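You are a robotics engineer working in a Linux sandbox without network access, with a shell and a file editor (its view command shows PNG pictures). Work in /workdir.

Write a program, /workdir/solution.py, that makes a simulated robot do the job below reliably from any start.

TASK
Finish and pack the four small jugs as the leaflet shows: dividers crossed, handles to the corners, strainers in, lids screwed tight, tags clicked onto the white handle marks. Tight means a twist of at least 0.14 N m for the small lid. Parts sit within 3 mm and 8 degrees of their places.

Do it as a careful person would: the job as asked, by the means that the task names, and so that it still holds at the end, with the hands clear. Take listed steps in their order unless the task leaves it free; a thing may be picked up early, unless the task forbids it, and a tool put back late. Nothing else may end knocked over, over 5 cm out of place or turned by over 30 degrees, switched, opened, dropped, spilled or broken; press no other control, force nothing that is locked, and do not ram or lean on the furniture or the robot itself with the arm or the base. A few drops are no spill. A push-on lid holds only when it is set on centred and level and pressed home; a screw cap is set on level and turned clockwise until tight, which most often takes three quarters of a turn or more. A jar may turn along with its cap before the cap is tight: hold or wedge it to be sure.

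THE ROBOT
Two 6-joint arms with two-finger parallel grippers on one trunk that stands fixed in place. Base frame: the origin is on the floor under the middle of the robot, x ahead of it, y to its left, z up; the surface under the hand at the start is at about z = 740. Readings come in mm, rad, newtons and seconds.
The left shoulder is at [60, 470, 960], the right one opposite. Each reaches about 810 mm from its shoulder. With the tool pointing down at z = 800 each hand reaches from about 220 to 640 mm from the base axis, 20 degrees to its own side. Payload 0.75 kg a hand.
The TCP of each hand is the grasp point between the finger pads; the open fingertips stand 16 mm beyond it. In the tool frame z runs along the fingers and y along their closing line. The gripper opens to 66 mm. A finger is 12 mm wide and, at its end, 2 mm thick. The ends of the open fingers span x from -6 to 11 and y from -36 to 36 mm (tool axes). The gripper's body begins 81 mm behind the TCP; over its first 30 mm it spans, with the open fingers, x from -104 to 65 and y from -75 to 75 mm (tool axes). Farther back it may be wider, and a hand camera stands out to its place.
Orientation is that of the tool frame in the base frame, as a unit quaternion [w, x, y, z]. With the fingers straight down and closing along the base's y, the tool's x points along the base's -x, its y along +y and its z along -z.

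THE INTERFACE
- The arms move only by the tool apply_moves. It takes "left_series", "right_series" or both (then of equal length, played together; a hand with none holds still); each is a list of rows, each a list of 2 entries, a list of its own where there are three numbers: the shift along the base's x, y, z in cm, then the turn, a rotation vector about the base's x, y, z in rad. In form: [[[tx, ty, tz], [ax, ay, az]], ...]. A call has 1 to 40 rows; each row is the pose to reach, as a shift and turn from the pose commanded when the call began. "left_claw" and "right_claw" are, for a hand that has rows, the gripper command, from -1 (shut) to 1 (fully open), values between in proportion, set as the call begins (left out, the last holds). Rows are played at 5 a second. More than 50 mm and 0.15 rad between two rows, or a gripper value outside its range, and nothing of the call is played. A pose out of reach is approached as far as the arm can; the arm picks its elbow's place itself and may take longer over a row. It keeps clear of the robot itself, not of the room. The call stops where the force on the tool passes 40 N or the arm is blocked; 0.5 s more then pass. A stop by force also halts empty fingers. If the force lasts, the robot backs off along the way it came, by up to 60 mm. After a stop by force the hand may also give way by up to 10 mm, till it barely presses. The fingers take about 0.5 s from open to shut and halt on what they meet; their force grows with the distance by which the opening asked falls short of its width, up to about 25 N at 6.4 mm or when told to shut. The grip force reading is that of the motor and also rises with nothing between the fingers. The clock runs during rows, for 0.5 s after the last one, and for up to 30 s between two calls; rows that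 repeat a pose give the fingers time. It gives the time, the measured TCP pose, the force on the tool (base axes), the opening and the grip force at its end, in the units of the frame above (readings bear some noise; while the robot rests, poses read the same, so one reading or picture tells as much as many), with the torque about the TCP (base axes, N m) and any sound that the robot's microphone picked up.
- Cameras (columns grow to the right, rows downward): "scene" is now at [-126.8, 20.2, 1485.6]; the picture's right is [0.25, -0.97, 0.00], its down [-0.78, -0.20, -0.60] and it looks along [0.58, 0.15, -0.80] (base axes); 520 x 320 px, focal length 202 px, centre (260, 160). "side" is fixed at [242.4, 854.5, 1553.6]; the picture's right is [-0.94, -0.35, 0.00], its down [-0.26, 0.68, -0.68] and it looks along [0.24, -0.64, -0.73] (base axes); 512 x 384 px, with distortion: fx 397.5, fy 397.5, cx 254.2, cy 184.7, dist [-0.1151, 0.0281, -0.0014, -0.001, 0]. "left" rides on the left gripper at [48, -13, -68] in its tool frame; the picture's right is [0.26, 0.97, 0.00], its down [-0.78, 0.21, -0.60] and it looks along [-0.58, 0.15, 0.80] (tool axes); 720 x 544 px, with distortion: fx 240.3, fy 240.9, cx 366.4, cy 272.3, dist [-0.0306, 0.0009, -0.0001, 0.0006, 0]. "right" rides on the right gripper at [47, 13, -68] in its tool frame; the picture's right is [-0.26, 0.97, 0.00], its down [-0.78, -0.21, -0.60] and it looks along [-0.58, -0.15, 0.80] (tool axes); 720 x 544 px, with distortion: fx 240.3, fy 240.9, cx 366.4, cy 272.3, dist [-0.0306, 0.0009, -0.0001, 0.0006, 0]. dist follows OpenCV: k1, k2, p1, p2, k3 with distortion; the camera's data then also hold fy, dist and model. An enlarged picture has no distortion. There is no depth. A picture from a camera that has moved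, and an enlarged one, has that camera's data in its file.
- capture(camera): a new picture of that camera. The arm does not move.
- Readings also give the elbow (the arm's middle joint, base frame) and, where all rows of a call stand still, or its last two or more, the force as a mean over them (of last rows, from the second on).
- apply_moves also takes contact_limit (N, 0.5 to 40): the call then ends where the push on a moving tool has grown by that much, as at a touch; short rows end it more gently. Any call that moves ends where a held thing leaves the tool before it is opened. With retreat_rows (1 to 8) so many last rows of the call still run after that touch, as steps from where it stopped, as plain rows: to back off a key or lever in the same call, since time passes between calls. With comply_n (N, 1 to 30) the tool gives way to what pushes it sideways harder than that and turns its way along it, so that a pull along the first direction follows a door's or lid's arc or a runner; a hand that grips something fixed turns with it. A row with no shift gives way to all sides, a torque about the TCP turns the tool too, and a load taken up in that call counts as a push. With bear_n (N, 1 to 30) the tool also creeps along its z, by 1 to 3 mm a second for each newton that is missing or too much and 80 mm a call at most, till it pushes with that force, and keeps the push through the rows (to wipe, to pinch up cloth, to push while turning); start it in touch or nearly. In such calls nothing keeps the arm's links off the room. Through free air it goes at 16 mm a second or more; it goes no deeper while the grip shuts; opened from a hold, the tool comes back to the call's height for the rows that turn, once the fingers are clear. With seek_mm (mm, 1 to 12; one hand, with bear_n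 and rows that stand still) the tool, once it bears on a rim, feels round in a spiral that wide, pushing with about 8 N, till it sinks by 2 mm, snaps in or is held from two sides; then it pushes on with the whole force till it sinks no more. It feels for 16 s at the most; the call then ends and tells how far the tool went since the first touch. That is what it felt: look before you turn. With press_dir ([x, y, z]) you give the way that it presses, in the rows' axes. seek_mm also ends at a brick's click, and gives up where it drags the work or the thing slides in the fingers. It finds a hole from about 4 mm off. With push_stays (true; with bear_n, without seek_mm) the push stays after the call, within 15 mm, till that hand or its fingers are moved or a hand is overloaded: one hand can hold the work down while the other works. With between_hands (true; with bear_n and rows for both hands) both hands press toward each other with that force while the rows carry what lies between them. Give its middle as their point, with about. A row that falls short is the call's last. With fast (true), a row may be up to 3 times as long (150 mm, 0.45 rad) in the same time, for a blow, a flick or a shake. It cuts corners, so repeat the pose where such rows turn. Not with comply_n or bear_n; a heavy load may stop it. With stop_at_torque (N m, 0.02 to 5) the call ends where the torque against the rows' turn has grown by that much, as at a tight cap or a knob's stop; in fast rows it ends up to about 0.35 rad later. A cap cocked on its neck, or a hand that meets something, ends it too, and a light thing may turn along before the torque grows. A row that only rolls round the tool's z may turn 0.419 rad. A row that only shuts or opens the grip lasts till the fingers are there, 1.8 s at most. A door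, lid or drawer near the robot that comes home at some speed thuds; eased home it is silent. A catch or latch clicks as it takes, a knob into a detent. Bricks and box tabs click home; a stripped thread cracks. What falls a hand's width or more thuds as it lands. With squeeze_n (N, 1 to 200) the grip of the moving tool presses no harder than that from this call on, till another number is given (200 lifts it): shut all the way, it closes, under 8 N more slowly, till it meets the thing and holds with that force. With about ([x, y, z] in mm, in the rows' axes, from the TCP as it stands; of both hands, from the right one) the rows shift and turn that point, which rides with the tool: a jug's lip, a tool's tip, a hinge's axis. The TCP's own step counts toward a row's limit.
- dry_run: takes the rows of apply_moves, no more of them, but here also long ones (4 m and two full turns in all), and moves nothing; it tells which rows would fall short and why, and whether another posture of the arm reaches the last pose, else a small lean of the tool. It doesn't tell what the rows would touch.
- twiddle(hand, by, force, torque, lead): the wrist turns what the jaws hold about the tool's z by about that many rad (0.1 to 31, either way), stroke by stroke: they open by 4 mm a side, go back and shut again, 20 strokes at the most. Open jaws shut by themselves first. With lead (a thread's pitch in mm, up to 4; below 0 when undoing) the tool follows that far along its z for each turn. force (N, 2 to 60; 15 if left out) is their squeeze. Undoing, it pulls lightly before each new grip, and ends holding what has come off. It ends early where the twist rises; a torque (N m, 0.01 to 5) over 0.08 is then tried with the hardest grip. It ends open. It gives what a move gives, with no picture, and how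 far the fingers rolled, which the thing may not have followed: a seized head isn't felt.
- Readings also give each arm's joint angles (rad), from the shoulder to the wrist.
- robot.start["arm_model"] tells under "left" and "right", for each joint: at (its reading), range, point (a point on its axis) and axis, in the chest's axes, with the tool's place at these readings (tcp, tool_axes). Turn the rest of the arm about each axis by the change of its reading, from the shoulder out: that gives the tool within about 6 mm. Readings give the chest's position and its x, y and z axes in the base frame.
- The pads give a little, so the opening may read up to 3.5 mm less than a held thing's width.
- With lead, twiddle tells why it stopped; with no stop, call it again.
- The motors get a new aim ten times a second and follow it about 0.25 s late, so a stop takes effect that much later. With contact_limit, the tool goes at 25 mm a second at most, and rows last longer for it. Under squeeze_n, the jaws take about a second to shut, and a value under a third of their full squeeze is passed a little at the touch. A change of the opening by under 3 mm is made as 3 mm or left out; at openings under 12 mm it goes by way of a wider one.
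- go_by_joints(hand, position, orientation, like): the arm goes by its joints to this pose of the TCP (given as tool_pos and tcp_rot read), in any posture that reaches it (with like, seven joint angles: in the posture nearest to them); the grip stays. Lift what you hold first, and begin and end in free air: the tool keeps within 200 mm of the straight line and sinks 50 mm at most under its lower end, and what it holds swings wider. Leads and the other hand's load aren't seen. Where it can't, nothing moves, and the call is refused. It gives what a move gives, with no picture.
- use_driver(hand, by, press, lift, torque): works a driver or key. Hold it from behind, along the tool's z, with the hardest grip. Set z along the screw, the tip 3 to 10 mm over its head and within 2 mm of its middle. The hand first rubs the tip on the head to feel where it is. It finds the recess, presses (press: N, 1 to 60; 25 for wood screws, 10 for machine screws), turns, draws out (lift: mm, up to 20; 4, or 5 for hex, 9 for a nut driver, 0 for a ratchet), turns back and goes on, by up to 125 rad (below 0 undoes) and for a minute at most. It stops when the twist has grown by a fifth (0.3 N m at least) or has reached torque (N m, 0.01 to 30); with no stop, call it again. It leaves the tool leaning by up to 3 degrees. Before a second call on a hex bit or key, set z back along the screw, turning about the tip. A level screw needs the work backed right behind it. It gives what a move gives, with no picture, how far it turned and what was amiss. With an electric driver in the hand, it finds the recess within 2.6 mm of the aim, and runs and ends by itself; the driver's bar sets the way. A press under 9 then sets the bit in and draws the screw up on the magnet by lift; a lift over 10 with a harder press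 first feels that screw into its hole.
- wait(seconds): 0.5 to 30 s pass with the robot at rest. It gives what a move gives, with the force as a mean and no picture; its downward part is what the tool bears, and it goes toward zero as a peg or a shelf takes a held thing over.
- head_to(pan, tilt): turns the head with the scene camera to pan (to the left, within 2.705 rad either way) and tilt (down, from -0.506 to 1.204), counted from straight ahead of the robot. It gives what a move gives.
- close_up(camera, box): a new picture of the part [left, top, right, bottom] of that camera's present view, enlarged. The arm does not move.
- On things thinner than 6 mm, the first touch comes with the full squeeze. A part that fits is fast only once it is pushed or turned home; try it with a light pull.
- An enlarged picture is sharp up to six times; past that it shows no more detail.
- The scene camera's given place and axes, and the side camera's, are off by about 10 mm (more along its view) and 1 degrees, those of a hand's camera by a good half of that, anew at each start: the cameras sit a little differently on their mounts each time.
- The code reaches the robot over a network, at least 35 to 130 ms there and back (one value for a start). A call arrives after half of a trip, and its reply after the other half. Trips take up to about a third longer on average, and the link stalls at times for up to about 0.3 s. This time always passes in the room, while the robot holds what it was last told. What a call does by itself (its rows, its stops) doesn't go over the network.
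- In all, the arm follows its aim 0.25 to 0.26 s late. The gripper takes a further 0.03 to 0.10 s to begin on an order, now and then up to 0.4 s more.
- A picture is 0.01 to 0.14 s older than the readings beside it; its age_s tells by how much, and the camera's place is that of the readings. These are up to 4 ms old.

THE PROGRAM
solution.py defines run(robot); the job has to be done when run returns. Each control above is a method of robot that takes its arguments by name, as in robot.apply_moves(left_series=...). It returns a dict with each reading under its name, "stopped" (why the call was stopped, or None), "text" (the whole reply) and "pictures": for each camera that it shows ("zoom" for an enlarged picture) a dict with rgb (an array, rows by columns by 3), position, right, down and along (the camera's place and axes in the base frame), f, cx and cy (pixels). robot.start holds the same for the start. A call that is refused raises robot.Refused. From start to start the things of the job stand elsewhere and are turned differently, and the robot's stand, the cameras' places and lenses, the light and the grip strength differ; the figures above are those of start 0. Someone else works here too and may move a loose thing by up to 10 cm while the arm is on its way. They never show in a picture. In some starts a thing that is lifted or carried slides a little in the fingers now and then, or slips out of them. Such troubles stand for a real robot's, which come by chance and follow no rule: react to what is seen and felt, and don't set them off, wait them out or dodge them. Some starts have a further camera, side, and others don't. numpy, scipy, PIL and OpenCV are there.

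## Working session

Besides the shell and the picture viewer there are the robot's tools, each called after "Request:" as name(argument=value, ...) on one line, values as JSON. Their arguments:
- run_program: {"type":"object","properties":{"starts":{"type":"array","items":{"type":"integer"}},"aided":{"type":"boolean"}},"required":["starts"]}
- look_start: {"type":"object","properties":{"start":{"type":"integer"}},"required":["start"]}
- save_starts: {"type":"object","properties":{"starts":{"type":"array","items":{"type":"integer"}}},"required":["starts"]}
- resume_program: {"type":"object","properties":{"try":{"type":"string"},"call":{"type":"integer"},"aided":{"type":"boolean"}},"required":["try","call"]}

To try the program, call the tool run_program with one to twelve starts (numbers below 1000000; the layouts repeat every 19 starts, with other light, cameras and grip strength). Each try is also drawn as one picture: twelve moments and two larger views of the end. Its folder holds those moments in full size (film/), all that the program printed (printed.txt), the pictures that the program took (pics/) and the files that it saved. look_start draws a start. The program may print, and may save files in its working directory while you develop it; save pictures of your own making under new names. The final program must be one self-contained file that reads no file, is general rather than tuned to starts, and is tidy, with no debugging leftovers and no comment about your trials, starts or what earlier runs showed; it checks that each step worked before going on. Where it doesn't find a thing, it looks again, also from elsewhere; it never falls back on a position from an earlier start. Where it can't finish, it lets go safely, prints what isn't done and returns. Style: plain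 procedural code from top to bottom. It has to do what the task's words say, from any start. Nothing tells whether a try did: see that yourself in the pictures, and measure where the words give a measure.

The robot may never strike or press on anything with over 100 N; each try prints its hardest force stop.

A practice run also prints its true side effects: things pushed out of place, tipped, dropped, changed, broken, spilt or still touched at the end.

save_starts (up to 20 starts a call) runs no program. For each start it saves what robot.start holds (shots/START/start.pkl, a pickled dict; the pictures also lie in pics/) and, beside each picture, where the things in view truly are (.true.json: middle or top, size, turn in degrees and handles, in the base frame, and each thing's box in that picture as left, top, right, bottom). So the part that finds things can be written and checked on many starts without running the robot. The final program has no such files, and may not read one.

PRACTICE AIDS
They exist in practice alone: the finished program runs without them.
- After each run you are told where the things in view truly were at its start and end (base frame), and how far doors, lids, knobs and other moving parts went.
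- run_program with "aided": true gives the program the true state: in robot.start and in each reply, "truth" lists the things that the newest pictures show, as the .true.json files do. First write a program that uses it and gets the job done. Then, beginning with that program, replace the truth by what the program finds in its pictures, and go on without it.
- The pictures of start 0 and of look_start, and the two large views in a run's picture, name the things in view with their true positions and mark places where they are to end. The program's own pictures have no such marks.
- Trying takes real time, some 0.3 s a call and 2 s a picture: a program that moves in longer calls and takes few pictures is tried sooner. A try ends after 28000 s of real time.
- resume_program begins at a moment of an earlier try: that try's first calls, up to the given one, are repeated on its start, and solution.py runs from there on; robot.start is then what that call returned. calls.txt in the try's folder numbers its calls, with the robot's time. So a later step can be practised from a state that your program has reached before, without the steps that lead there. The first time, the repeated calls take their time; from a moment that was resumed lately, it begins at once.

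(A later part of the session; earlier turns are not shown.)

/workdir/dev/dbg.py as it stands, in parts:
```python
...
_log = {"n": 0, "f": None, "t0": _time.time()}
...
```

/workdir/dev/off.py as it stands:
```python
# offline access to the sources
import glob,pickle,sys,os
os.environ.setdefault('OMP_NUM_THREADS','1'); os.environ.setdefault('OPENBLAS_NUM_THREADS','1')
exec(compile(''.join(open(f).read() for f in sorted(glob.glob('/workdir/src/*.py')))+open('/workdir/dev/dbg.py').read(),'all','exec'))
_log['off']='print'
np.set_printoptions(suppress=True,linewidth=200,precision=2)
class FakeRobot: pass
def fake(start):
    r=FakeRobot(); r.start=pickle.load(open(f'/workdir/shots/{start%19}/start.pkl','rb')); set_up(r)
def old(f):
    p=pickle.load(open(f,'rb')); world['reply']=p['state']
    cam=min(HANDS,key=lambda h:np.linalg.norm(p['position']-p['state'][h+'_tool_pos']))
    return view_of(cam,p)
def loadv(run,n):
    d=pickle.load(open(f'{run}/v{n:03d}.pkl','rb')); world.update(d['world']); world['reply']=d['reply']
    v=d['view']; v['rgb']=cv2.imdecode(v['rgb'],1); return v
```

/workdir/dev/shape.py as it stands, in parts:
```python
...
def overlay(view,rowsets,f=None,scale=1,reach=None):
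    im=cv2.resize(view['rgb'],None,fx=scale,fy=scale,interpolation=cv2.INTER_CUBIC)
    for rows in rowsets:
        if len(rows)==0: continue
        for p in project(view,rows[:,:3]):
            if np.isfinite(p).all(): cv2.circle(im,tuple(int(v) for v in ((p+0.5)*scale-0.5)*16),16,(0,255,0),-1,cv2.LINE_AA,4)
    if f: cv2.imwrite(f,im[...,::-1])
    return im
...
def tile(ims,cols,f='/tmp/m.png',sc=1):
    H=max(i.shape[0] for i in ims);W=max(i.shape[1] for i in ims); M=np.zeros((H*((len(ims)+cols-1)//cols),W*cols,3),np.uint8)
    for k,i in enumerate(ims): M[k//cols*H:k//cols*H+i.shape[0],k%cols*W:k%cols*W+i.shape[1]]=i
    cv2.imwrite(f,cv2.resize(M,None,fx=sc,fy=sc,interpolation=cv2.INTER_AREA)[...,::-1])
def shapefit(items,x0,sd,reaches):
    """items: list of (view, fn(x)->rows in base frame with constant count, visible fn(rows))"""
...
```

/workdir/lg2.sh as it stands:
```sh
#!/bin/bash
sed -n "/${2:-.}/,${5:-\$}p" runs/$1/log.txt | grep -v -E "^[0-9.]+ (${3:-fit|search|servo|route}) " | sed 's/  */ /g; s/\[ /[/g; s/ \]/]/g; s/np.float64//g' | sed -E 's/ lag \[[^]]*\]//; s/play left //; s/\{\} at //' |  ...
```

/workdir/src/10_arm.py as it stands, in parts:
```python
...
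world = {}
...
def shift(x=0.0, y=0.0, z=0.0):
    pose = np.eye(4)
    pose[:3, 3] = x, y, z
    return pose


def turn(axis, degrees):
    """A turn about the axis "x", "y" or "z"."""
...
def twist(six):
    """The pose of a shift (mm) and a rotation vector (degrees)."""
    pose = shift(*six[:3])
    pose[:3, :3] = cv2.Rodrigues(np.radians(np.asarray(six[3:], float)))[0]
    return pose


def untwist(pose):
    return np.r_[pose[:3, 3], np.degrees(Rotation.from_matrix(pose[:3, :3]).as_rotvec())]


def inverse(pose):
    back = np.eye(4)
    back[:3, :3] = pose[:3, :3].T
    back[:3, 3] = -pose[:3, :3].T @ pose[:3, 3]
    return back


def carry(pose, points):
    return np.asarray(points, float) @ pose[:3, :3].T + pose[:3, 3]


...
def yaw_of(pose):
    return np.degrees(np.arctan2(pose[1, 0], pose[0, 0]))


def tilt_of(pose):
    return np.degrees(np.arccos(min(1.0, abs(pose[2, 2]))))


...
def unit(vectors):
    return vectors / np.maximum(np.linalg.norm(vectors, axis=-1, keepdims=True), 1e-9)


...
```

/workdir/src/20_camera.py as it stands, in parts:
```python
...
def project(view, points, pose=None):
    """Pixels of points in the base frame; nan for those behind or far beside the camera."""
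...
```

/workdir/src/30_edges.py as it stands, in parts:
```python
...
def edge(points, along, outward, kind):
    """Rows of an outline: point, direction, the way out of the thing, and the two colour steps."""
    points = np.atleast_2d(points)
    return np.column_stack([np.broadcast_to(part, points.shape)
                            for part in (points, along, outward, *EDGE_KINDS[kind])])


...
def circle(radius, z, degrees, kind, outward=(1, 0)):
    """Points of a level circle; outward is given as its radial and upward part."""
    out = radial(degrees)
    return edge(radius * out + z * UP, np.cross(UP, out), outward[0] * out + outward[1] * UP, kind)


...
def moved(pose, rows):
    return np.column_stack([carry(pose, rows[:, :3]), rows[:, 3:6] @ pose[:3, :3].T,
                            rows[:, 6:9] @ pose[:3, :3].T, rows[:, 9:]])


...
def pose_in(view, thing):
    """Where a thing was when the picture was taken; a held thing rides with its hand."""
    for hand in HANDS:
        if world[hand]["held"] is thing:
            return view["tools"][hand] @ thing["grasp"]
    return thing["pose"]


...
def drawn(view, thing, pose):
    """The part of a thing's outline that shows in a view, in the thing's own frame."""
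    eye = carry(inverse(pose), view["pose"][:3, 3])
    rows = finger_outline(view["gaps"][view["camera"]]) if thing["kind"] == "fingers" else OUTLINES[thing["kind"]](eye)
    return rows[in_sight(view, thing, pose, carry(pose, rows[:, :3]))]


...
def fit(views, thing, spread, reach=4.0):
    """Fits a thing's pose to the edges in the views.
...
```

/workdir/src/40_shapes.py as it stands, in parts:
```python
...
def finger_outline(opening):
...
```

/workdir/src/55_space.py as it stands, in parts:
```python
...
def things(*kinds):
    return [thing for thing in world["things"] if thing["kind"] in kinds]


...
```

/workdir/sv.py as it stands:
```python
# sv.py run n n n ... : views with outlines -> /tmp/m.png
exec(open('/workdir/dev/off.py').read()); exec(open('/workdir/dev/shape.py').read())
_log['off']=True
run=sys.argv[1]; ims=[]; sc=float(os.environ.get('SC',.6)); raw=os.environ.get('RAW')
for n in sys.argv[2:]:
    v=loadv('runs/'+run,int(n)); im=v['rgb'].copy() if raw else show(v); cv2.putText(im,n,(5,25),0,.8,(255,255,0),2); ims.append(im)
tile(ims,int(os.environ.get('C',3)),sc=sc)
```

```bash
cd /workdir && ./lg2.sh 034_start0 'PLAN' 'fit|search|route|play' 170 | sed -E 's/ asked.*//' | head -60
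```

```text
635.0 PLAN tag [460. -16. 808.] 7.50
635.0 PICK left tag 7.50 [-0.02 0. 7.48] lean 16.00 yaw 180.00
640.6 view 116 left
640.6 match tag [456.96 -17.59 808.21] -90.71 0.00 by [-3.04 -1.59 0.21 0. 0. -0.71] found 0.87 0.83
642.2 view 117 left
642.2 match tag [456.55 -18.03 808.28] -90.69 0.00 by [-0.41 -0.44 0.06 -0. -0. 0.03] found 0.80 0.80
644.0 servo miss [0.55 0.29 -5.93 0.34 0.3 -0.21]
645.0 servo miss [0.36 0.27 0.38 -0.01 0.08 0.02]
646.3 servo miss [-0.4 0.84 -0.05 -0.09 -0.08 0.05]
647.6 servo miss [2.03 -2.56 8.3 -0.41 -0.46 0.21]
650.7 checkpoint tagheld call 474
656.1 view 118 left
656.1 hold tag pose [398.19 97.8 1000.91] 45.74 tilt 1.51 found 0.66
656.1 view 119 left
656.1 match jug [428.82 139.83 746.82] 44.09 0.18 by [0.19 -0.52 0.36 -0.15 -0.11 -0.51] found 0.67 0.69
658.3 servo miss [-0.36 -0.52 -2.9 0.41 0.32 -0.22]
659.7 servo miss [0.64 -1.74 2.51 0.35 0.23 0.11]
661.2 servo miss [-0.45 0.94 -4.94 0.44 0.38 0.01]
662.2 servo miss [-0.35 0.84 0.25 0.09 0.07 0.05]
662.2 view 120 left
662.2 hold tag pose [395.33 98.59 946.6] 38.56 tilt 3.26 found 0.82
662.2 view 121 left
662.2 match jug [428.77 139.45 746.59] 43.85 0.11 by [-0.05 -0.38 -0.24 -0.11 -0.01 -0.25] found 0.71 0.70
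664.3 servo miss [1.02 -0.6 1.69 -0.4 -0.06 0.59]
664.3 view 122 left
665.5 servo miss [0.03 0.51 -1.76 0.06 0.12 -0.3]
666.5 servo miss [0.85 2.63 -5.28 0.38 0.31 0.14]
667.2 LEFT 15.34 [-1.22 -2.44 15.37 -0.4 -0.2 -0.1]
667.2 view 123 left
667.2 view 124 left
667.2 checkpoint hung call 490
668.3 view 125 left
669.3 view 126 left
670.3 view 127 left
671.4 view 128 left
672.4 view 129 left
673.4 view 130 left
677.2 view 131 left
```

```bash
cd /workdir && SC=0.62 python sv.py 034_start0 116 117 118 120 122 123
```

```text
(no output)
```

View /tmp/m.png

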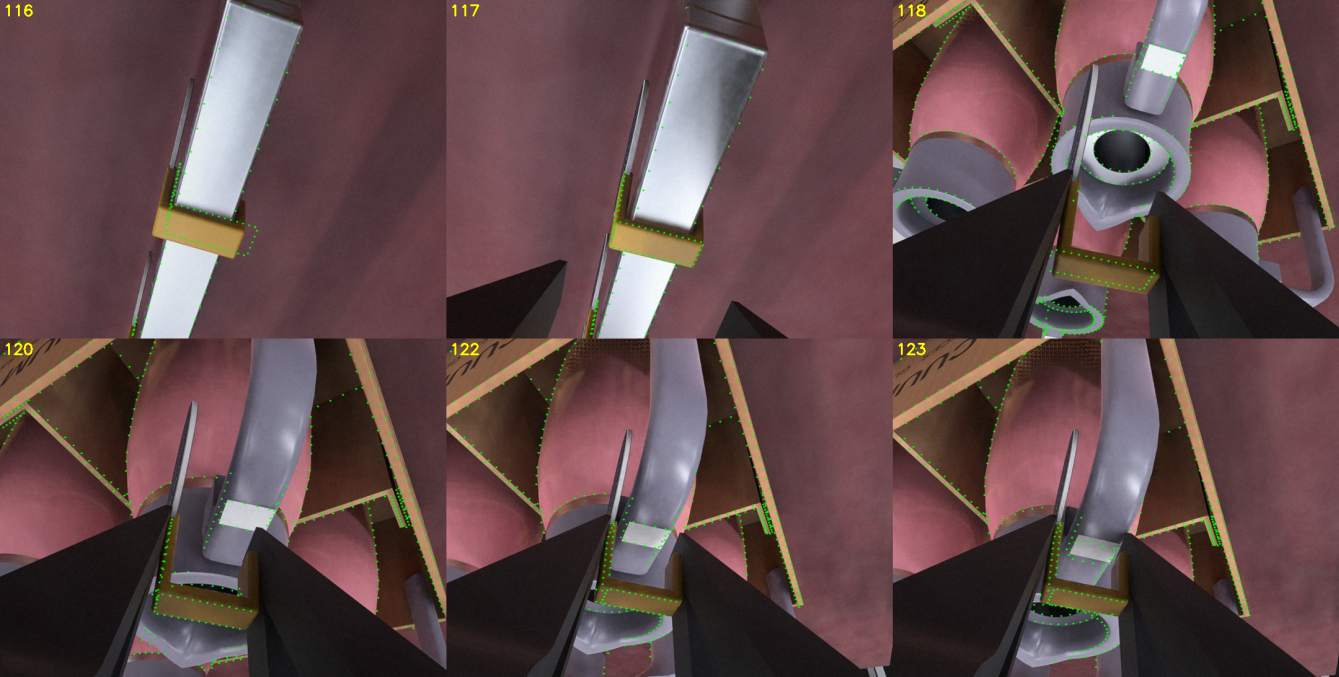

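```bash
cd /workdir && cat > /tmp/z.py <<'E'
exec(open('/workdir/dev/off.py').read()); exec(open('/workdir/dev/shape.py').read())
_log['off']=True
ims=[]
for n,(x,y) in ((117,(340,350)),(120,(330,370)),(123,(310,360)),(130,(310,360))):
    v=loadv('runs/034_start0',n); im=np.clip(v['rgb'].astype(float)*1.5,0,255).astype(np.uint8)
    c=cv2.resize(im[y-130:y+130,x-150:x+150],None,fx=2.2,fy=2.2,interpolation=cv2.INTER_CUBIC)
    for t in things('tag'):
        P=pose_in(v,t); rows=drawn(v,t,P)
        for p in project(v,carry(P,rows[:,:3])):
            if np.isfinite(p).all(): cv2.circle(c,(int((p[0]-x+150.5)*2.2),int((p[1]-y+130.5)*2.2)),1,(0,255,0),-1)
    ims.append(c)
    h=world['left']['held']
    if h: print(n,untwist(h['grasp']),v['focus'])
tile(ims,2,sc=1)
E
python /tmp/z.py; cat dev/shape.py | head -45
```

```text
120 [  -5.16    1.77   -0.05   -2.33 -162.65    0.57] [683.1 683.1]
123 [  -4.8     3.23   -0.41    4.72 -162.08   -5.11] [560.5 560.5]
130 [  -4.8     3.23   -0.41    4.72 -162.08   -5.11] [560.5 560.5]
from scipy.optimize import least_squares
def overlay(view,rowsets,f=None,scale=1,reach=None):
    im=cv2.resize(view['rgb'],None,fx=scale,fy=scale,interpolation=cv2.INTER_CUBIC)
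    for rows in rowsets:
        if len(rows)==0: continue
        for p in project(view,rows[:,:3]):
            if np.isfinite(p).all(): cv2.circle(im,tuple(int(v) for v in ((p+0.5)*scale-0.5)*16),16,(0,255,0),-1,cv2.LINE_AA,4)
    if f: cv2.imwrite(f,im[...,::-1])
    return im
def show(view,things=None,f=None,scale=1):
    return overlay(view,[moved(pose_in(view,t),drawn(view,t,pose_in(view,t))) for t in (things or world['things'])],f,scale)
def tile(ims,cols,f='/tmp/m.png',sc=1):
    H=max(i.shape[0] for i in ims);W=max(i.shape[1] for i in ims); M=np.zeros((H*((len(ims)+cols-1)//cols),W*cols,3),np.uint8)
    for k,i in enumerate(ims): M[k//cols*H:k//cols*H+i.shape[0],k%cols*W:k%cols*W+i.shape[1]]=i
    cv2.imwrite(f,cv2.resize(M,None,fx=sc,fy=sc,interpolation=cv2.INTER_AREA)[...,::-1])
def shapefit(items,x0,sd,reaches):
    """items: list of (view, fn(x)->rows in base frame with constant count, visible fn(rows))"""
    x=np.array(x0,float); sd=np.array(sd,float)
    for reach in reaches:
        A=np.diag(sd**-2); b=-(x-x0)/sd**2; tot=[]
        for view,fn,vis,idx in items:
            rows=fn(x); ok=vis(rows,x); r=rows[ok]
            if len(r)<3: continue
            px,ac,off,sure=nearest_edges(view,r,reach); J=np.zeros((len(r),len(x)))
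            for k in idx:
                d=x.copy(); d[k]+=sd[k]*1e-3; J[:,k]=((project(view,fn(d)[ok][:,:3])-px)*ac).sum(1)/(sd[k]*1e-3)
            w=sure/(1+(off/(0.5*reach))**2)**2; A+=J.T*w@J; b+=J.T@(w*off); tot+=list(off[sure>0.2])
        x+=np.linalg.solve(A,b)
    print('n',len(tot),'mad px',1.48*np.median(np.abs(tot))); return x,np.sqrt(np.diag(np.linalg.inv(A)))
def warp(view,pose,axes,lo,hi,at,ppm,grid=10):
    """picture on the plane of the thing's frame spanned by two axes (a right, b up), third coordinate = at"""
    a,b=axes; c=3-a-b; W=int((hi[0]-lo[0])*ppm); H=int((hi[1]-lo[1])*ppm)
    P=np.zeros((H,W,3)); P[...,a]=lo[0]+np.arange(W)/ppm; P[...,b]=(hi[1]-np.arange(H)/ppm)[:,None]; P[...,c]=at
    im=cv2.remap(view['rgb'],np.nan_to_num(project(view,carry(pose,P)),nan=-9).astype(np.float32),None,cv2.INTER_CUBIC); im=(255*(im/255.)**.7).astype(np.uint8); o=im.copy()
    for x in np.arange(np.ceil(lo[0]/grid)*grid,hi[0],grid): cv2.line(o,(int((x-lo[0])*ppm),0),(int((x-lo[0])*ppm),H),(0,255,0))
    for y in np.arange(np.ceil(lo[1]/grid)*grid,hi[1],grid): cv2.line(o,(0,int((hi[1]-y)*ppm)),(W,int((hi[1]-y)*ppm)),(0,255,0))
    im=cv2.addWeighted(im,.7,o,.3,0)
    for x in np.arange(np.ceil(lo[0]/grid)*grid,hi[0],grid): cv2.putText(im,'%d'%x,(int((x-lo[0])*ppm)-8,H-3),0,.35,(255,255,0))
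    for y in np.arange(np.ceil(lo[1]/grid)*grid,hi[1],grid): cv2.putText(im,'%d'%y,(0,int((hi[1]-y)*ppm)+4),0,.35,(255,255,0))
    return im
def jugpose(x,y,yaw): return standing(x,y,740,yaw)@shift(20)
```

View /tmp/m.png

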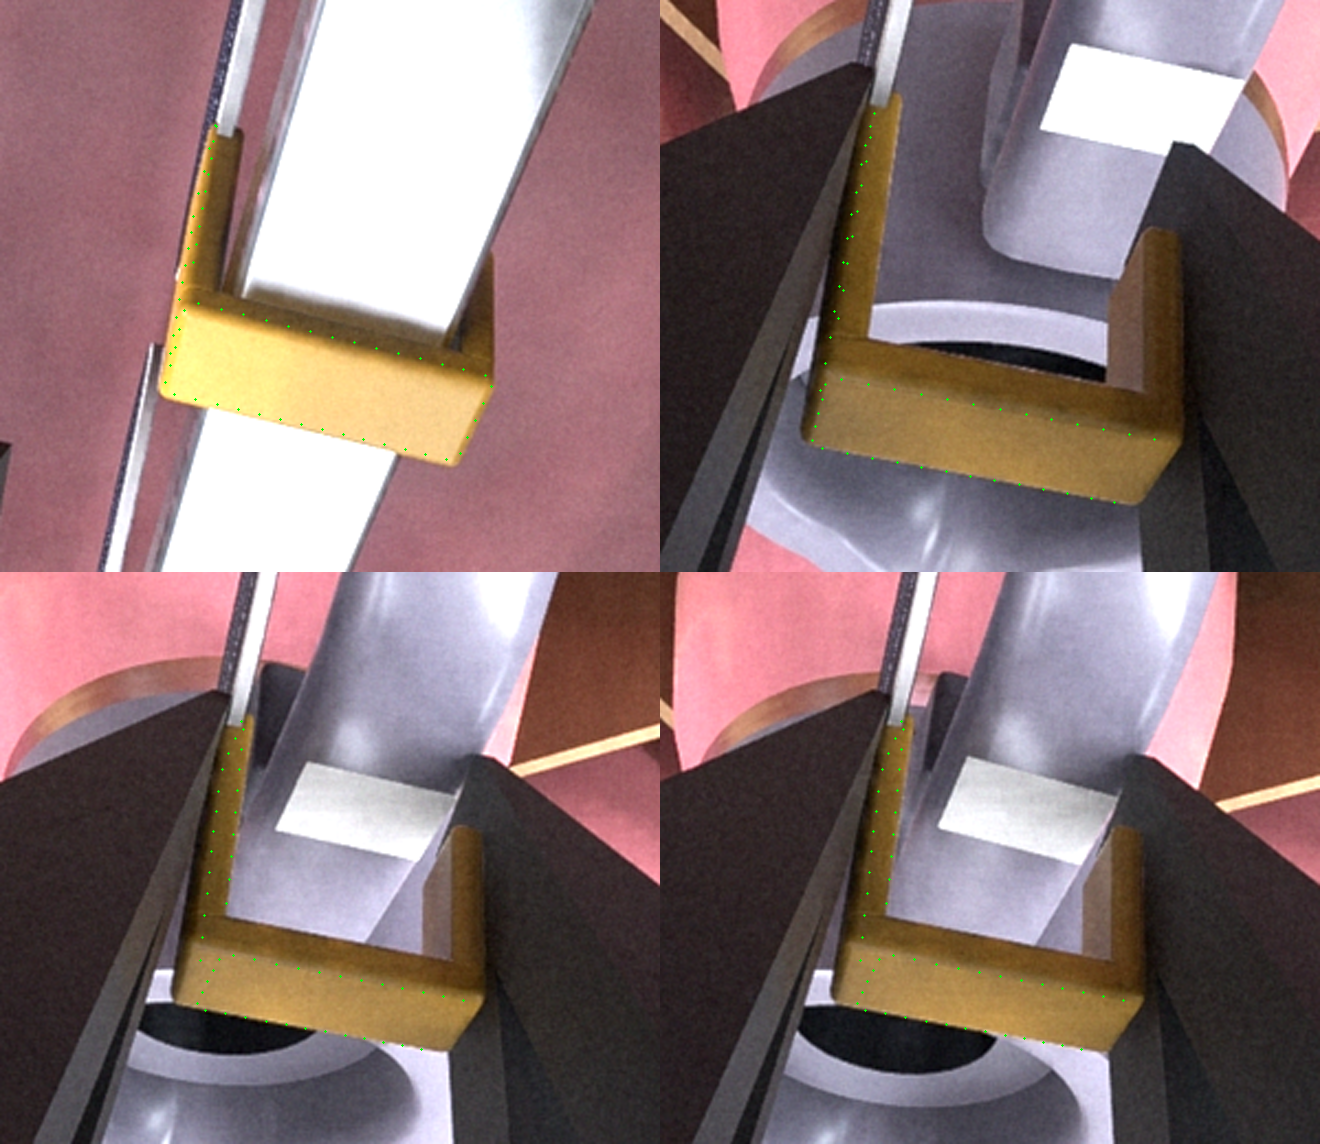

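```bash
cd /workdir && cat > /tmp/z.py <<'E'
exec(open('/workdir/dev/off.py').read()); exec(open('/workdir/dev/shape.py').read())
_log['off']=True
def prof(x):
    w,t,tp,ls,ll,hw=x   # half width, leg thickness, plate thickness, short leg, long leg, half length
    rows=[]
    X=-hw
    P=[(-w,0),(w,0),(w,-ls),(w-t,-ls),(w-t,-tp),(-w+t,-tp),(-w+t,-ll),(-w,-ll)]
    N=[(0,1),(1,0),(0,-1),(-1,0),(0,-1),(1,0),(0,-1),(-1,0)]
    for k,(a,b,n) in enumerate(zip(P,P[1:]+P[:1],N)):
        c=(12,8,3,6,12,12,3,12)[k]
        A,B=np.array((X,*a)),np.array((X,*b))
        rows.append(edge(A+np.outer((np.arange(c)+1)/(c+1),B-A),unit(B-A),(0,*n),'any' if k==0 else 'yellow'))
    A,B=np.array((hw,-w,0)),np.array((hw,w,0))
    rows.append(edge(A+np.outer((np.arange(12)+1)/13,B-A),unit(B-A),(1,0,0),'yellow'))
    for s in (1,-1):
        A,B=np.array((-hw,s*w,0)),np.array((hw,s*w,0))
        rows.append(edge(A+np.outer((np.arange(4)+1)/5,B-A),unit(B-A),(0,s,0),'yellow'))
    return np.concatenate(rows)
V=[loadv('runs/034_start0',n) for n in (118,120,122,123,126)]
def G(x): return shift(x[6],x[7],x[8])@turn('y',-164+x[9])
print(carry(inverse(G(np.r_[np.zeros(6),-5,0,0,0])),world['left']['mount'][:3,3]))
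x0=np.array([10.65,2.4,2.5,12,21.6,4.05,-5,0,0,0])
items=[(v,(lambda x,v=v:moved(v['tools']['left']@G(x),prof(x[:6]))),(lambda r,x:np.ones(len(r),bool)),range(10)) for v in V]
x,sd=shapefit(items,x0,[.05,.3,.5,2,1,.3,2,1,2,3],[12,12,8,6,4,3,3,2,2]); print(x,sd)
ims=[]
for v in V[1:4:2]:
    im=overlay(dict(v,rgb=np.clip(v['rgb']*1.5,0,255).astype(np.uint8)),[moved(v['tools']['left']@G(x),prof(x[:6]))],scale=2); ims.append(im[450:1000,350:950])
tile(ims,2)
E
python /tmp/z.py
```

```text
[-74.15 -13.87  46.51]
n 364 mad px 0.5011211115121842
[10.64  2.01  2.77 12.05 20.95  4.16 -5.81  1.45  0.91 -0.38] [0.05 0.04 0.05 0.39 0.25 0.08 0.29 0.08 0.32 0.62]
```

View /tmp/m.png

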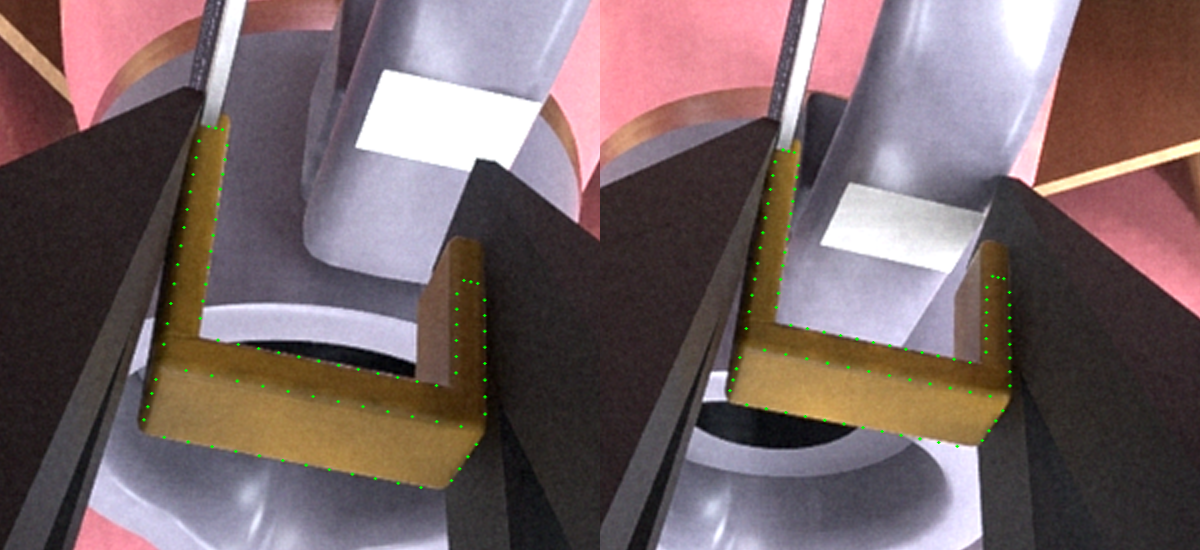

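```bash
cd /workdir && cat >> /tmp/z.py <<'E'
x0[3]=17; x,sd=shapefit(items,x0,[.05,.3,.5,2,1,.3,2,1,2,3],[12,12,8,6,4,3,3,2,2]); print(x,sd)
_log['off']='print'
fingers={"kind": "fingers", "pose": np.eye(4)}
ims=[]
for run,n in (('034_start0',117),('034_start0',120),('034_start0',131),('028_start0',120),('028_start0',125),('028_start0',130)):
    v=loadv('runs/'+run,n); m=world['left']['mount']; own=dict(v,pose=m)
    print(n,v['gaps'],v['focus']); fit([own],fingers,(3,3,3,.1,.1,.1),2.5)
    ims.append(overlay(dict(own,rgb=np.clip(v['rgb']*1.5,0,255).astype(np.uint8)),[finger_outline(v['gaps']['left'])]))
tile(ims,3,sc=.62)
E
python /tmp/z.py; grep -h -E "mount|arms|fit fingers" runs/012_start0/log.txt runs/012_start10/log.txt | cut -c1-260
```

```text
[-74.15 -13.87  46.51]
n 364 mad px 0.5011211115121842
[10.64  2.01  2.77 12.05 20.95  4.16 -5.81  1.45  0.91 -0.38] [0.05 0.04 0.05 0.39 0.25 0.08 0.29 0.08 0.32 0.62]
n 378 mad px 0.5077980843186378
[10.64  2.02  2.78 16.03 21.13  4.12 -5.83  1.47  0.93 -0.84] [0.05 0.04 0.05 0.17 0.24 0.07 0.29 0.08 0.32 0.55]
117 {'left': 35.0, 'right': 55.9} [734.9 734.9]
fit fingers [117] [-0.23  0.05  0.61 -0.   -0.    0.  ] sd [0.28 0.13 0.6  0.1  0.1  0.1 ] found 40/40
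120 {'left': 19.3, 'right': 55.9} [683.1 683.1]
fit fingers [120] [-0.47  0.13  1.01 -0.01 -0.    0.  ] sd [0.46 0.16 0.97 0.1  0.1  0.1 ] found 59/66
131 {'left': 35.2, 'right': 55.9} [703.8 703.8]
fit fingers [131] [ 0.01 -0.03  0.18 -0.   -0.    0.  ] sd [0.38 0.15 0.77 0.1  0.1  0.1 ] found 28/29
120 {'left': 66.0, 'right': 55.9} [526.1 526.1]
fit fingers [120] [ 0.    0.01  0.25  0.    0.   -0.  ] sd [0.12 0.09 0.28 0.09 0.1  0.09] found 61/62
125 {'left': 66.0, 'right': 66.0} [470.5 470.5]
fit fingers [125] [-0.88 -1.44 -0.36 -0.    0.    0.  ] sd [0.88 0.6  2.09 0.1  0.1  0.1 ] found 6/50
130 {'left': 57.7, 'right': 66.0} [474. 474.]
fit fingers [130] [ 0.09 -0.01  0.03  0.   -0.    0.  ] sd [0.17 0.1  0.44 0.1  0.1  0.09] found 62/72
35.1 fit fingers [1, 2, 3, 4, 5, 6, 7, 8, 9] [-0.1   0.08  0.35 -0.2   0.29  0.01] sd [0.05 0.04 0.11 0.11 0.15 0.1 ] found 680/738
61.3 fit fingers [10, 11, 12, 13, 14, 15] [-0.3   0.04  0.54  0.72 -0.08  0.16] sd [0.06 0.05 0.15 0.14 0.18 0.12] found 439/492
61.3 arms 2034 2588 [-1.46 -0.09 -0.2   3.02 -0.1  -1.09 -0.    0.    0.02  0.03  0.02  0.01 -1.06  0.04 -0.84  1.22  3.96 -2.55  0.03 -0.03 -0.04 -0.11  0.12 -0.09] 0.01
61.3 mount left [ 5.9  -1.32  2.35  0.23 -0.27 -0.  ]
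61.3 mount right [ 4.64  2.66 -4.   -0.83  0.21 -0.25]
36.5 fit fingers [1, 2, 3, 4, 5, 6, 7, 8, 9] [-0.53 -0.16  2.13  0.14 -0.38 -0.11] sd [0.06 0.04 0.12 0.11 0.16 0.11] found 688/738
63.4 fit fingers [10, 11, 12, 13, 14, 15] [-0.09 -0.27  0.52 -0.12 -0.33 -0.06] sd [0.06 0.05 0.14 0.13 0.18 0.11] found 446/492
63.4 arms 2456 3053 [ 0.16  0.03 -0.18 -2.1  -1.19  2.24  0.02  0.03 -0.03  0.17  0.04  0.14 -0.2   0.13 -0.01 -1.27  1.2  -2.3  -0.   -0.01  0.02 -0.02  0.01 -0.03] 0.01
63.4 mount left [14.05  2.51 -7.12  0.04  0.42  0.25]
63.4 mount right [ 3.18  0.9  -0.28  0.1   0.34  0.03]
```

View /tmp/m.png

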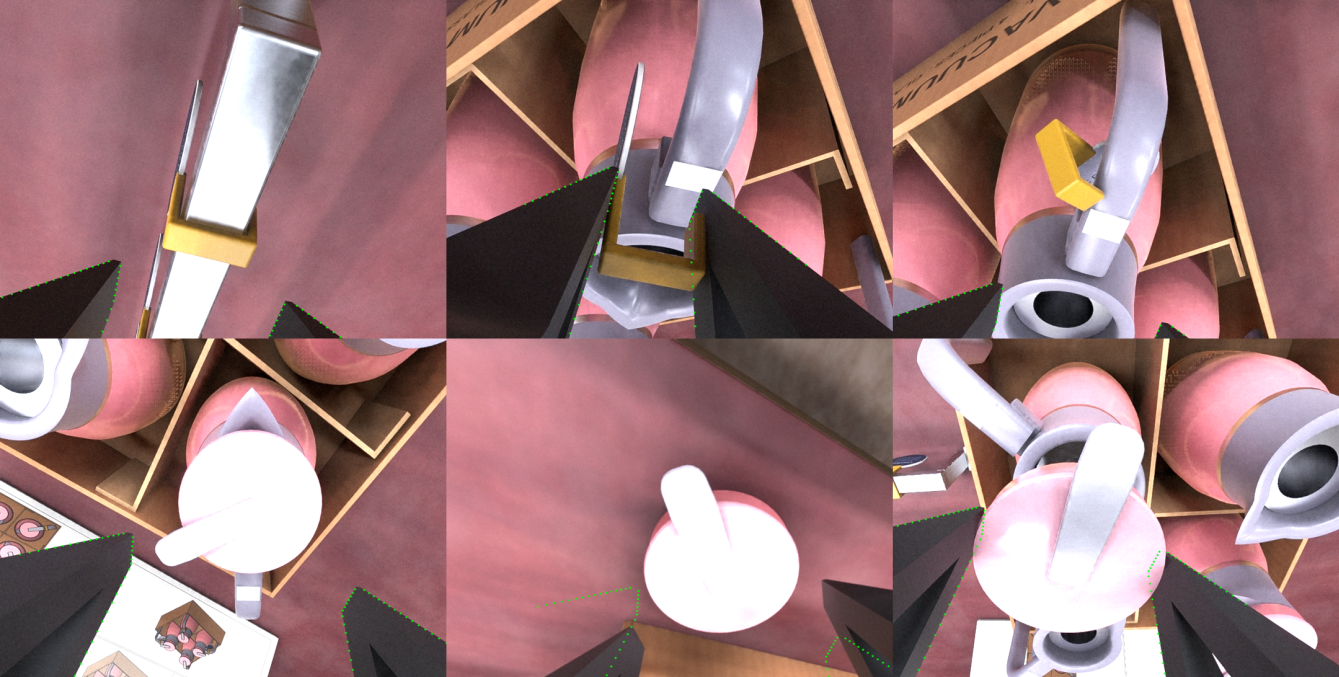

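```bash
cd /workdir && python - <<'E'
s=open('/tmp/z.py').read(); s=s[:s.index("def G(x)")]
s+='''
def G(x): return shift(x[6],x[7],x[8])@turn('y',-164+x[9])@turn('x',x[10])@turn('z',x[11])
x0=np.array([10.65,2.0,2.8,16,21.1,4.1,-5.8,1,1,0,0,0])
for VV in (V,V[:1],V[1:2],V[3:4]):
    items=[(v,(lambda x,v=v:moved(v['tools']['left']@G(x),prof(x[:6]))),(lambda r,x:np.ones(len(r),bool)),range(12)) for v in VV]
    x,sd=shapefit(items,x0,[.05,.1,.1,.5,.5,.1,2,1,2,3,3,3],[8,6,4,3,3,2,2]); print(x,sd)
    for v in VV: print('  pose',(v['tools']['left']@G(x))[:3,3],yaw_of(v['tools']['left']@G(x)),tilt_of(v['tools']['left']@G(x)))
v=loadv('runs/034_start0',117); P=[t for t in things('tag')][0]['pose']; print(carry(inverse(P),v['pose'][:3,3]))
items=[(v,(lambda x:moved(P@twist(x[6:]),prof(x[:6]))),(lambda r,x:np.r_[np.ones(20,bool),np.zeros(21,bool),np.ones(len(r)-41,bool)]),range(12))]
x,sd=shapefit(items,np.r_[x0[:6],np.zeros(6)],[.05,.1,.1,.5,.5,.1,2,1,2,3,3,3],[8,6,4,3,3,2,2]); print(x,sd)
'''
open('/tmp/z.py','w').write(s)
E
python /tmp/z.py;  grep -E "play" runs/034_start0/log.txt | sed 's/  */ /g; s/\[ /[/g; s/ \]/]/g; s/play left //; s/{} at //' | cut -c1-170 | head -24
```

```text
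n 384 mad px 0.402623205780983
[10.64  2.01  2.72 15.85 21.42  4.17 -6.04  1.64  1.24 -1.11 -0.36  0.99] [0.05 0.03 0.05 0.16 0.22 0.06 0.28 0.08 0.31 0.49 0.18 0.37]
  pose [399.18  98.54 999.95] 45.13968599274299 3.1535894500214297
  pose [397.64  98.55 945.41] 43.36101822231603 2.497550477650611
  pose [393.03 103.65 937.74] 47.88457535908144 4.432988546603285
  pose [392.32 101.39 933.02] 48.39958028866053 3.692181047001541
  pose [392.41  99.59 932.98] 48.06192268275053 2.923375887977338
n 66 mad px 0.20736018806695938
[10.64  2.    2.79 16.02 21.26  4.13 -6.06  1.63  1.2  -0.85 -0.66 -0.14] [0.05 0.06 0.08 0.22 0.32 0.07 0.33 0.1  0.37 0.72 0.35 0.79]
  pose [399.19  98.54 999.99] 44.00346381324546 3.171425180221675
n 75 mad px 0.3840703827142715
[10.64  1.94  2.79 15.86 21.27  4.17 -5.79  1.61  1.   -1.33 -0.67  0.23] [0.05 0.05 0.07 0.22 0.3  0.07 0.33 0.1  0.37 0.7  0.36 0.71]
  pose [397.43  98.32 945.56] 42.60483273633619 2.794067036541595
n 81 mad px 0.42449109971523286
[10.64  2.02  2.78 15.9  21.29  4.14 -5.91  1.6   1.05 -0.8  -0.38  0.84] [0.05 0.06 0.07 0.27 0.33 0.08 0.35 0.11 0.39 0.77 0.44 0.87]
  pose [392.24 101.22 933.15] 48.26843373692551 3.440183867838476
[-72.34 -15.32  84.88]
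n 52 mad px 0.43942767530679705
[10.67  2.1   2.8  16.   21.1   4.08 -1.5  -0.77  2.34  0.32  1.82  0.42] [0.05 0.07 0.1  0.5  0.5  0.09 0.49 0.1  0.57 0.47 1.42 0.67]
640.6 20 {'left_claw': 0.06060606060606055} at [459.03 -15.67 876.74] lag [-0.21 1.79 -2.7 0.46 1.56 -0.21] F [0.2, 0.0, 2.0] M [0.19, 0.1, -0.05] gap 35.00 0.10 
642.2 4 [455.79 -14.74 845.24] lag [-1.52 4.24 -21.29 1.29 2.39 -0.27] F [14.3, -14.0, -2.2] M [0.04, 0.16, -0.04] gap 35.00 0.00 
644.0 5 [456. -18.3 840.53] lag [-1.52 3.54 -2.2 0.15 1.48 -0.06] F [-6.0, 6.3, 2.0] M [0.1, 0.16, -0.06] gap 35.00 0.10 
645.0 2 [456.02 -18.37 833.9] lag [-2.86 2.59 -2.5 0.28 1.39 -0.16] F [-11.0, 10.5, 0.3] M [-0.07, -0.15, 0.04] gap 35.00 0.00 
646.3 3 [456.95 -18.86 823.95] lag [-2.77 1.85 -2.53 0.29 1.34 -0.15] F [-9.3, 8.8, 0.3] M [-0.02, -0.17, 0.04] gap 35.00 0.10 
647.6 3 [454.52 -15.46 807.45] lag [-3.11 2.86 -7.91 0.3 1.55 -0.33] F [1.7, -1.4, -0.2] M [0.08, -0.04, -0.01] gap 35.00 0.00 
649.1 4 {'left_claw': np.float64(-1.0)} at [456.55 -13.75 807.76] lag [-1.11 4.56 -7.61 0.32 1.56 -0.25] F [-4.2, 4.7, 0.9] M [-0.05, -0.21, 0.03] gap 19.10 24.90 
650.7 5 [457.88 -15. 851.26] lag [-5.55 4.83 -26.35 1.57 2.91 -0.48] F [1.9, -0.8, -5.1] M [-0.17, -0.07, -0.01] gap 19.30 25.10 
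656.1 24 [396.2 92.89 999.23] lag [0.64 -1.32 -11.01 1.55 0.23 -0.23] F [5.9, -8.0, -0.9] M [-0.19, -0.05, -0.06] gap 19.30 25.60 
658.3 4 [394.28 94.52 984.13] lag [0.81 -0.29 -8.15 1.51 0.2 -0.05] F [7.3, -10.9, 1.9] M [0.16, 0.01, 0.04] gap 19.30 25.00 
659.7 4 [393.28 95.74 963.62] lag [0.12 1.44 -10.63 1.81 0.33 -0.03] F [7.9, -11.3, 1.7] M [0.14, 0.11, 0.02] gap 19.30 25.20 
661.2 5 [394.36 93.06 950.28] lag [0.28 0.2 3.83 0.38 -0.63 -0.04] F [1.3, -0.6, 1.9] M [0.18, 0.02, 0.04] gap 19.30 25.20 
662.2 2 [394.27 93.16 945.09] lag [0.23 -1.04 3.44 0.21 -0.7 -0.21] F [0.6, -0.9, 1.7] M [0.09, -0.03, 0.03] gap 19.30 25.90 
664.3 3 [390.22 97.85 936.92] lag [-1.79 0.88 -0.81 0.94 -0.42 -0.87] F [-4.6, 7.1, -0.1] M [-0.02, -0.09, -0.02] gap 19.30 24.70 
665.5 3 [390.56 97.55 932.69] lag [-0.88 -0.91 3.42 0.61 -0.71 -0.58] F [-1.6, 2.0, 2.4] M [0.05, -0.02, -0.01] gap 19.30 25.00 
666.5 2 [389.66 95.5 932.] lag [-1.64 -3.83 8.68 0.3 -1.04 -0.58] F [2.8, -5.7, 14.0] M [0.23, 0.24, 0.07] gap 19.30 24.90 
667.2 1 [389.36 95.59 932.06] lag [-1.11 -1. 3.52 0.63 -0.62 -0.47] F [-1.4, 1.7, 5.3] M [-0.07, -0.11, -0.06] gap 19.30 25.30 
668.3 2 [389.65 95.05 932.22] lag [-1.28 0.16 -1.31 1.36 -0.17 -0.5] F [1.6, -3.9, 3.5] M [0.12, 0.06, 0.01] gap 19.30 25.20 
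669.3 2 [389.51 94.09 932.15] lag [-1.28 -0.84 3.23 0.77 -0.54 -0.62] F [3.1, -7.5, 9.3] M [0.18, 0.22, 0.02] gap 19.30 24.70 
670.3 2 [388.82 92.82 932.25] lag [-2.08 -2.14 7.78 0.3 -0.88 -0.69] F [2.4, -6.2, 12.9] M [0.18, 0.27, 0.07] gap 19.30 24.60 
671.4 2 [388.48 91.72 932.26] lag [-2.38 -2.94 12.12 -0.13 -1.32 -0.76] F [1.8, -4.2, 14.2] M [0.2, 0.3, 0.07] gap 19.30 25.40 
672.4 2 [388.3 90.8 931.85] lag [-2.48 -3.84 16.37 -0.48 -1.58 -1.07] F [-0.3, -2.8, 19.4] M [0.32, 0.33, -0.02] gap 19.30 25.00 
673.4 2 [389.03 90.21 932.05] lag [-1.78 -4.54 21.21 -0.49 -1.81 -1.24] F [-1.8, -2.5, 23.8] M [0.34, 0.41, -0.05] gap 19.30 24.90 
675.0 4 {'left_claw': np.float64(0.06060606060606055)} at [389.92 89.41 931.68] lag [-0.88 -5.24 20.71 -0.76 -2.08 -1.14] F [-1.7, -0.2, 18.9] M [0.32, 0.36, 0.06] gap 35
```

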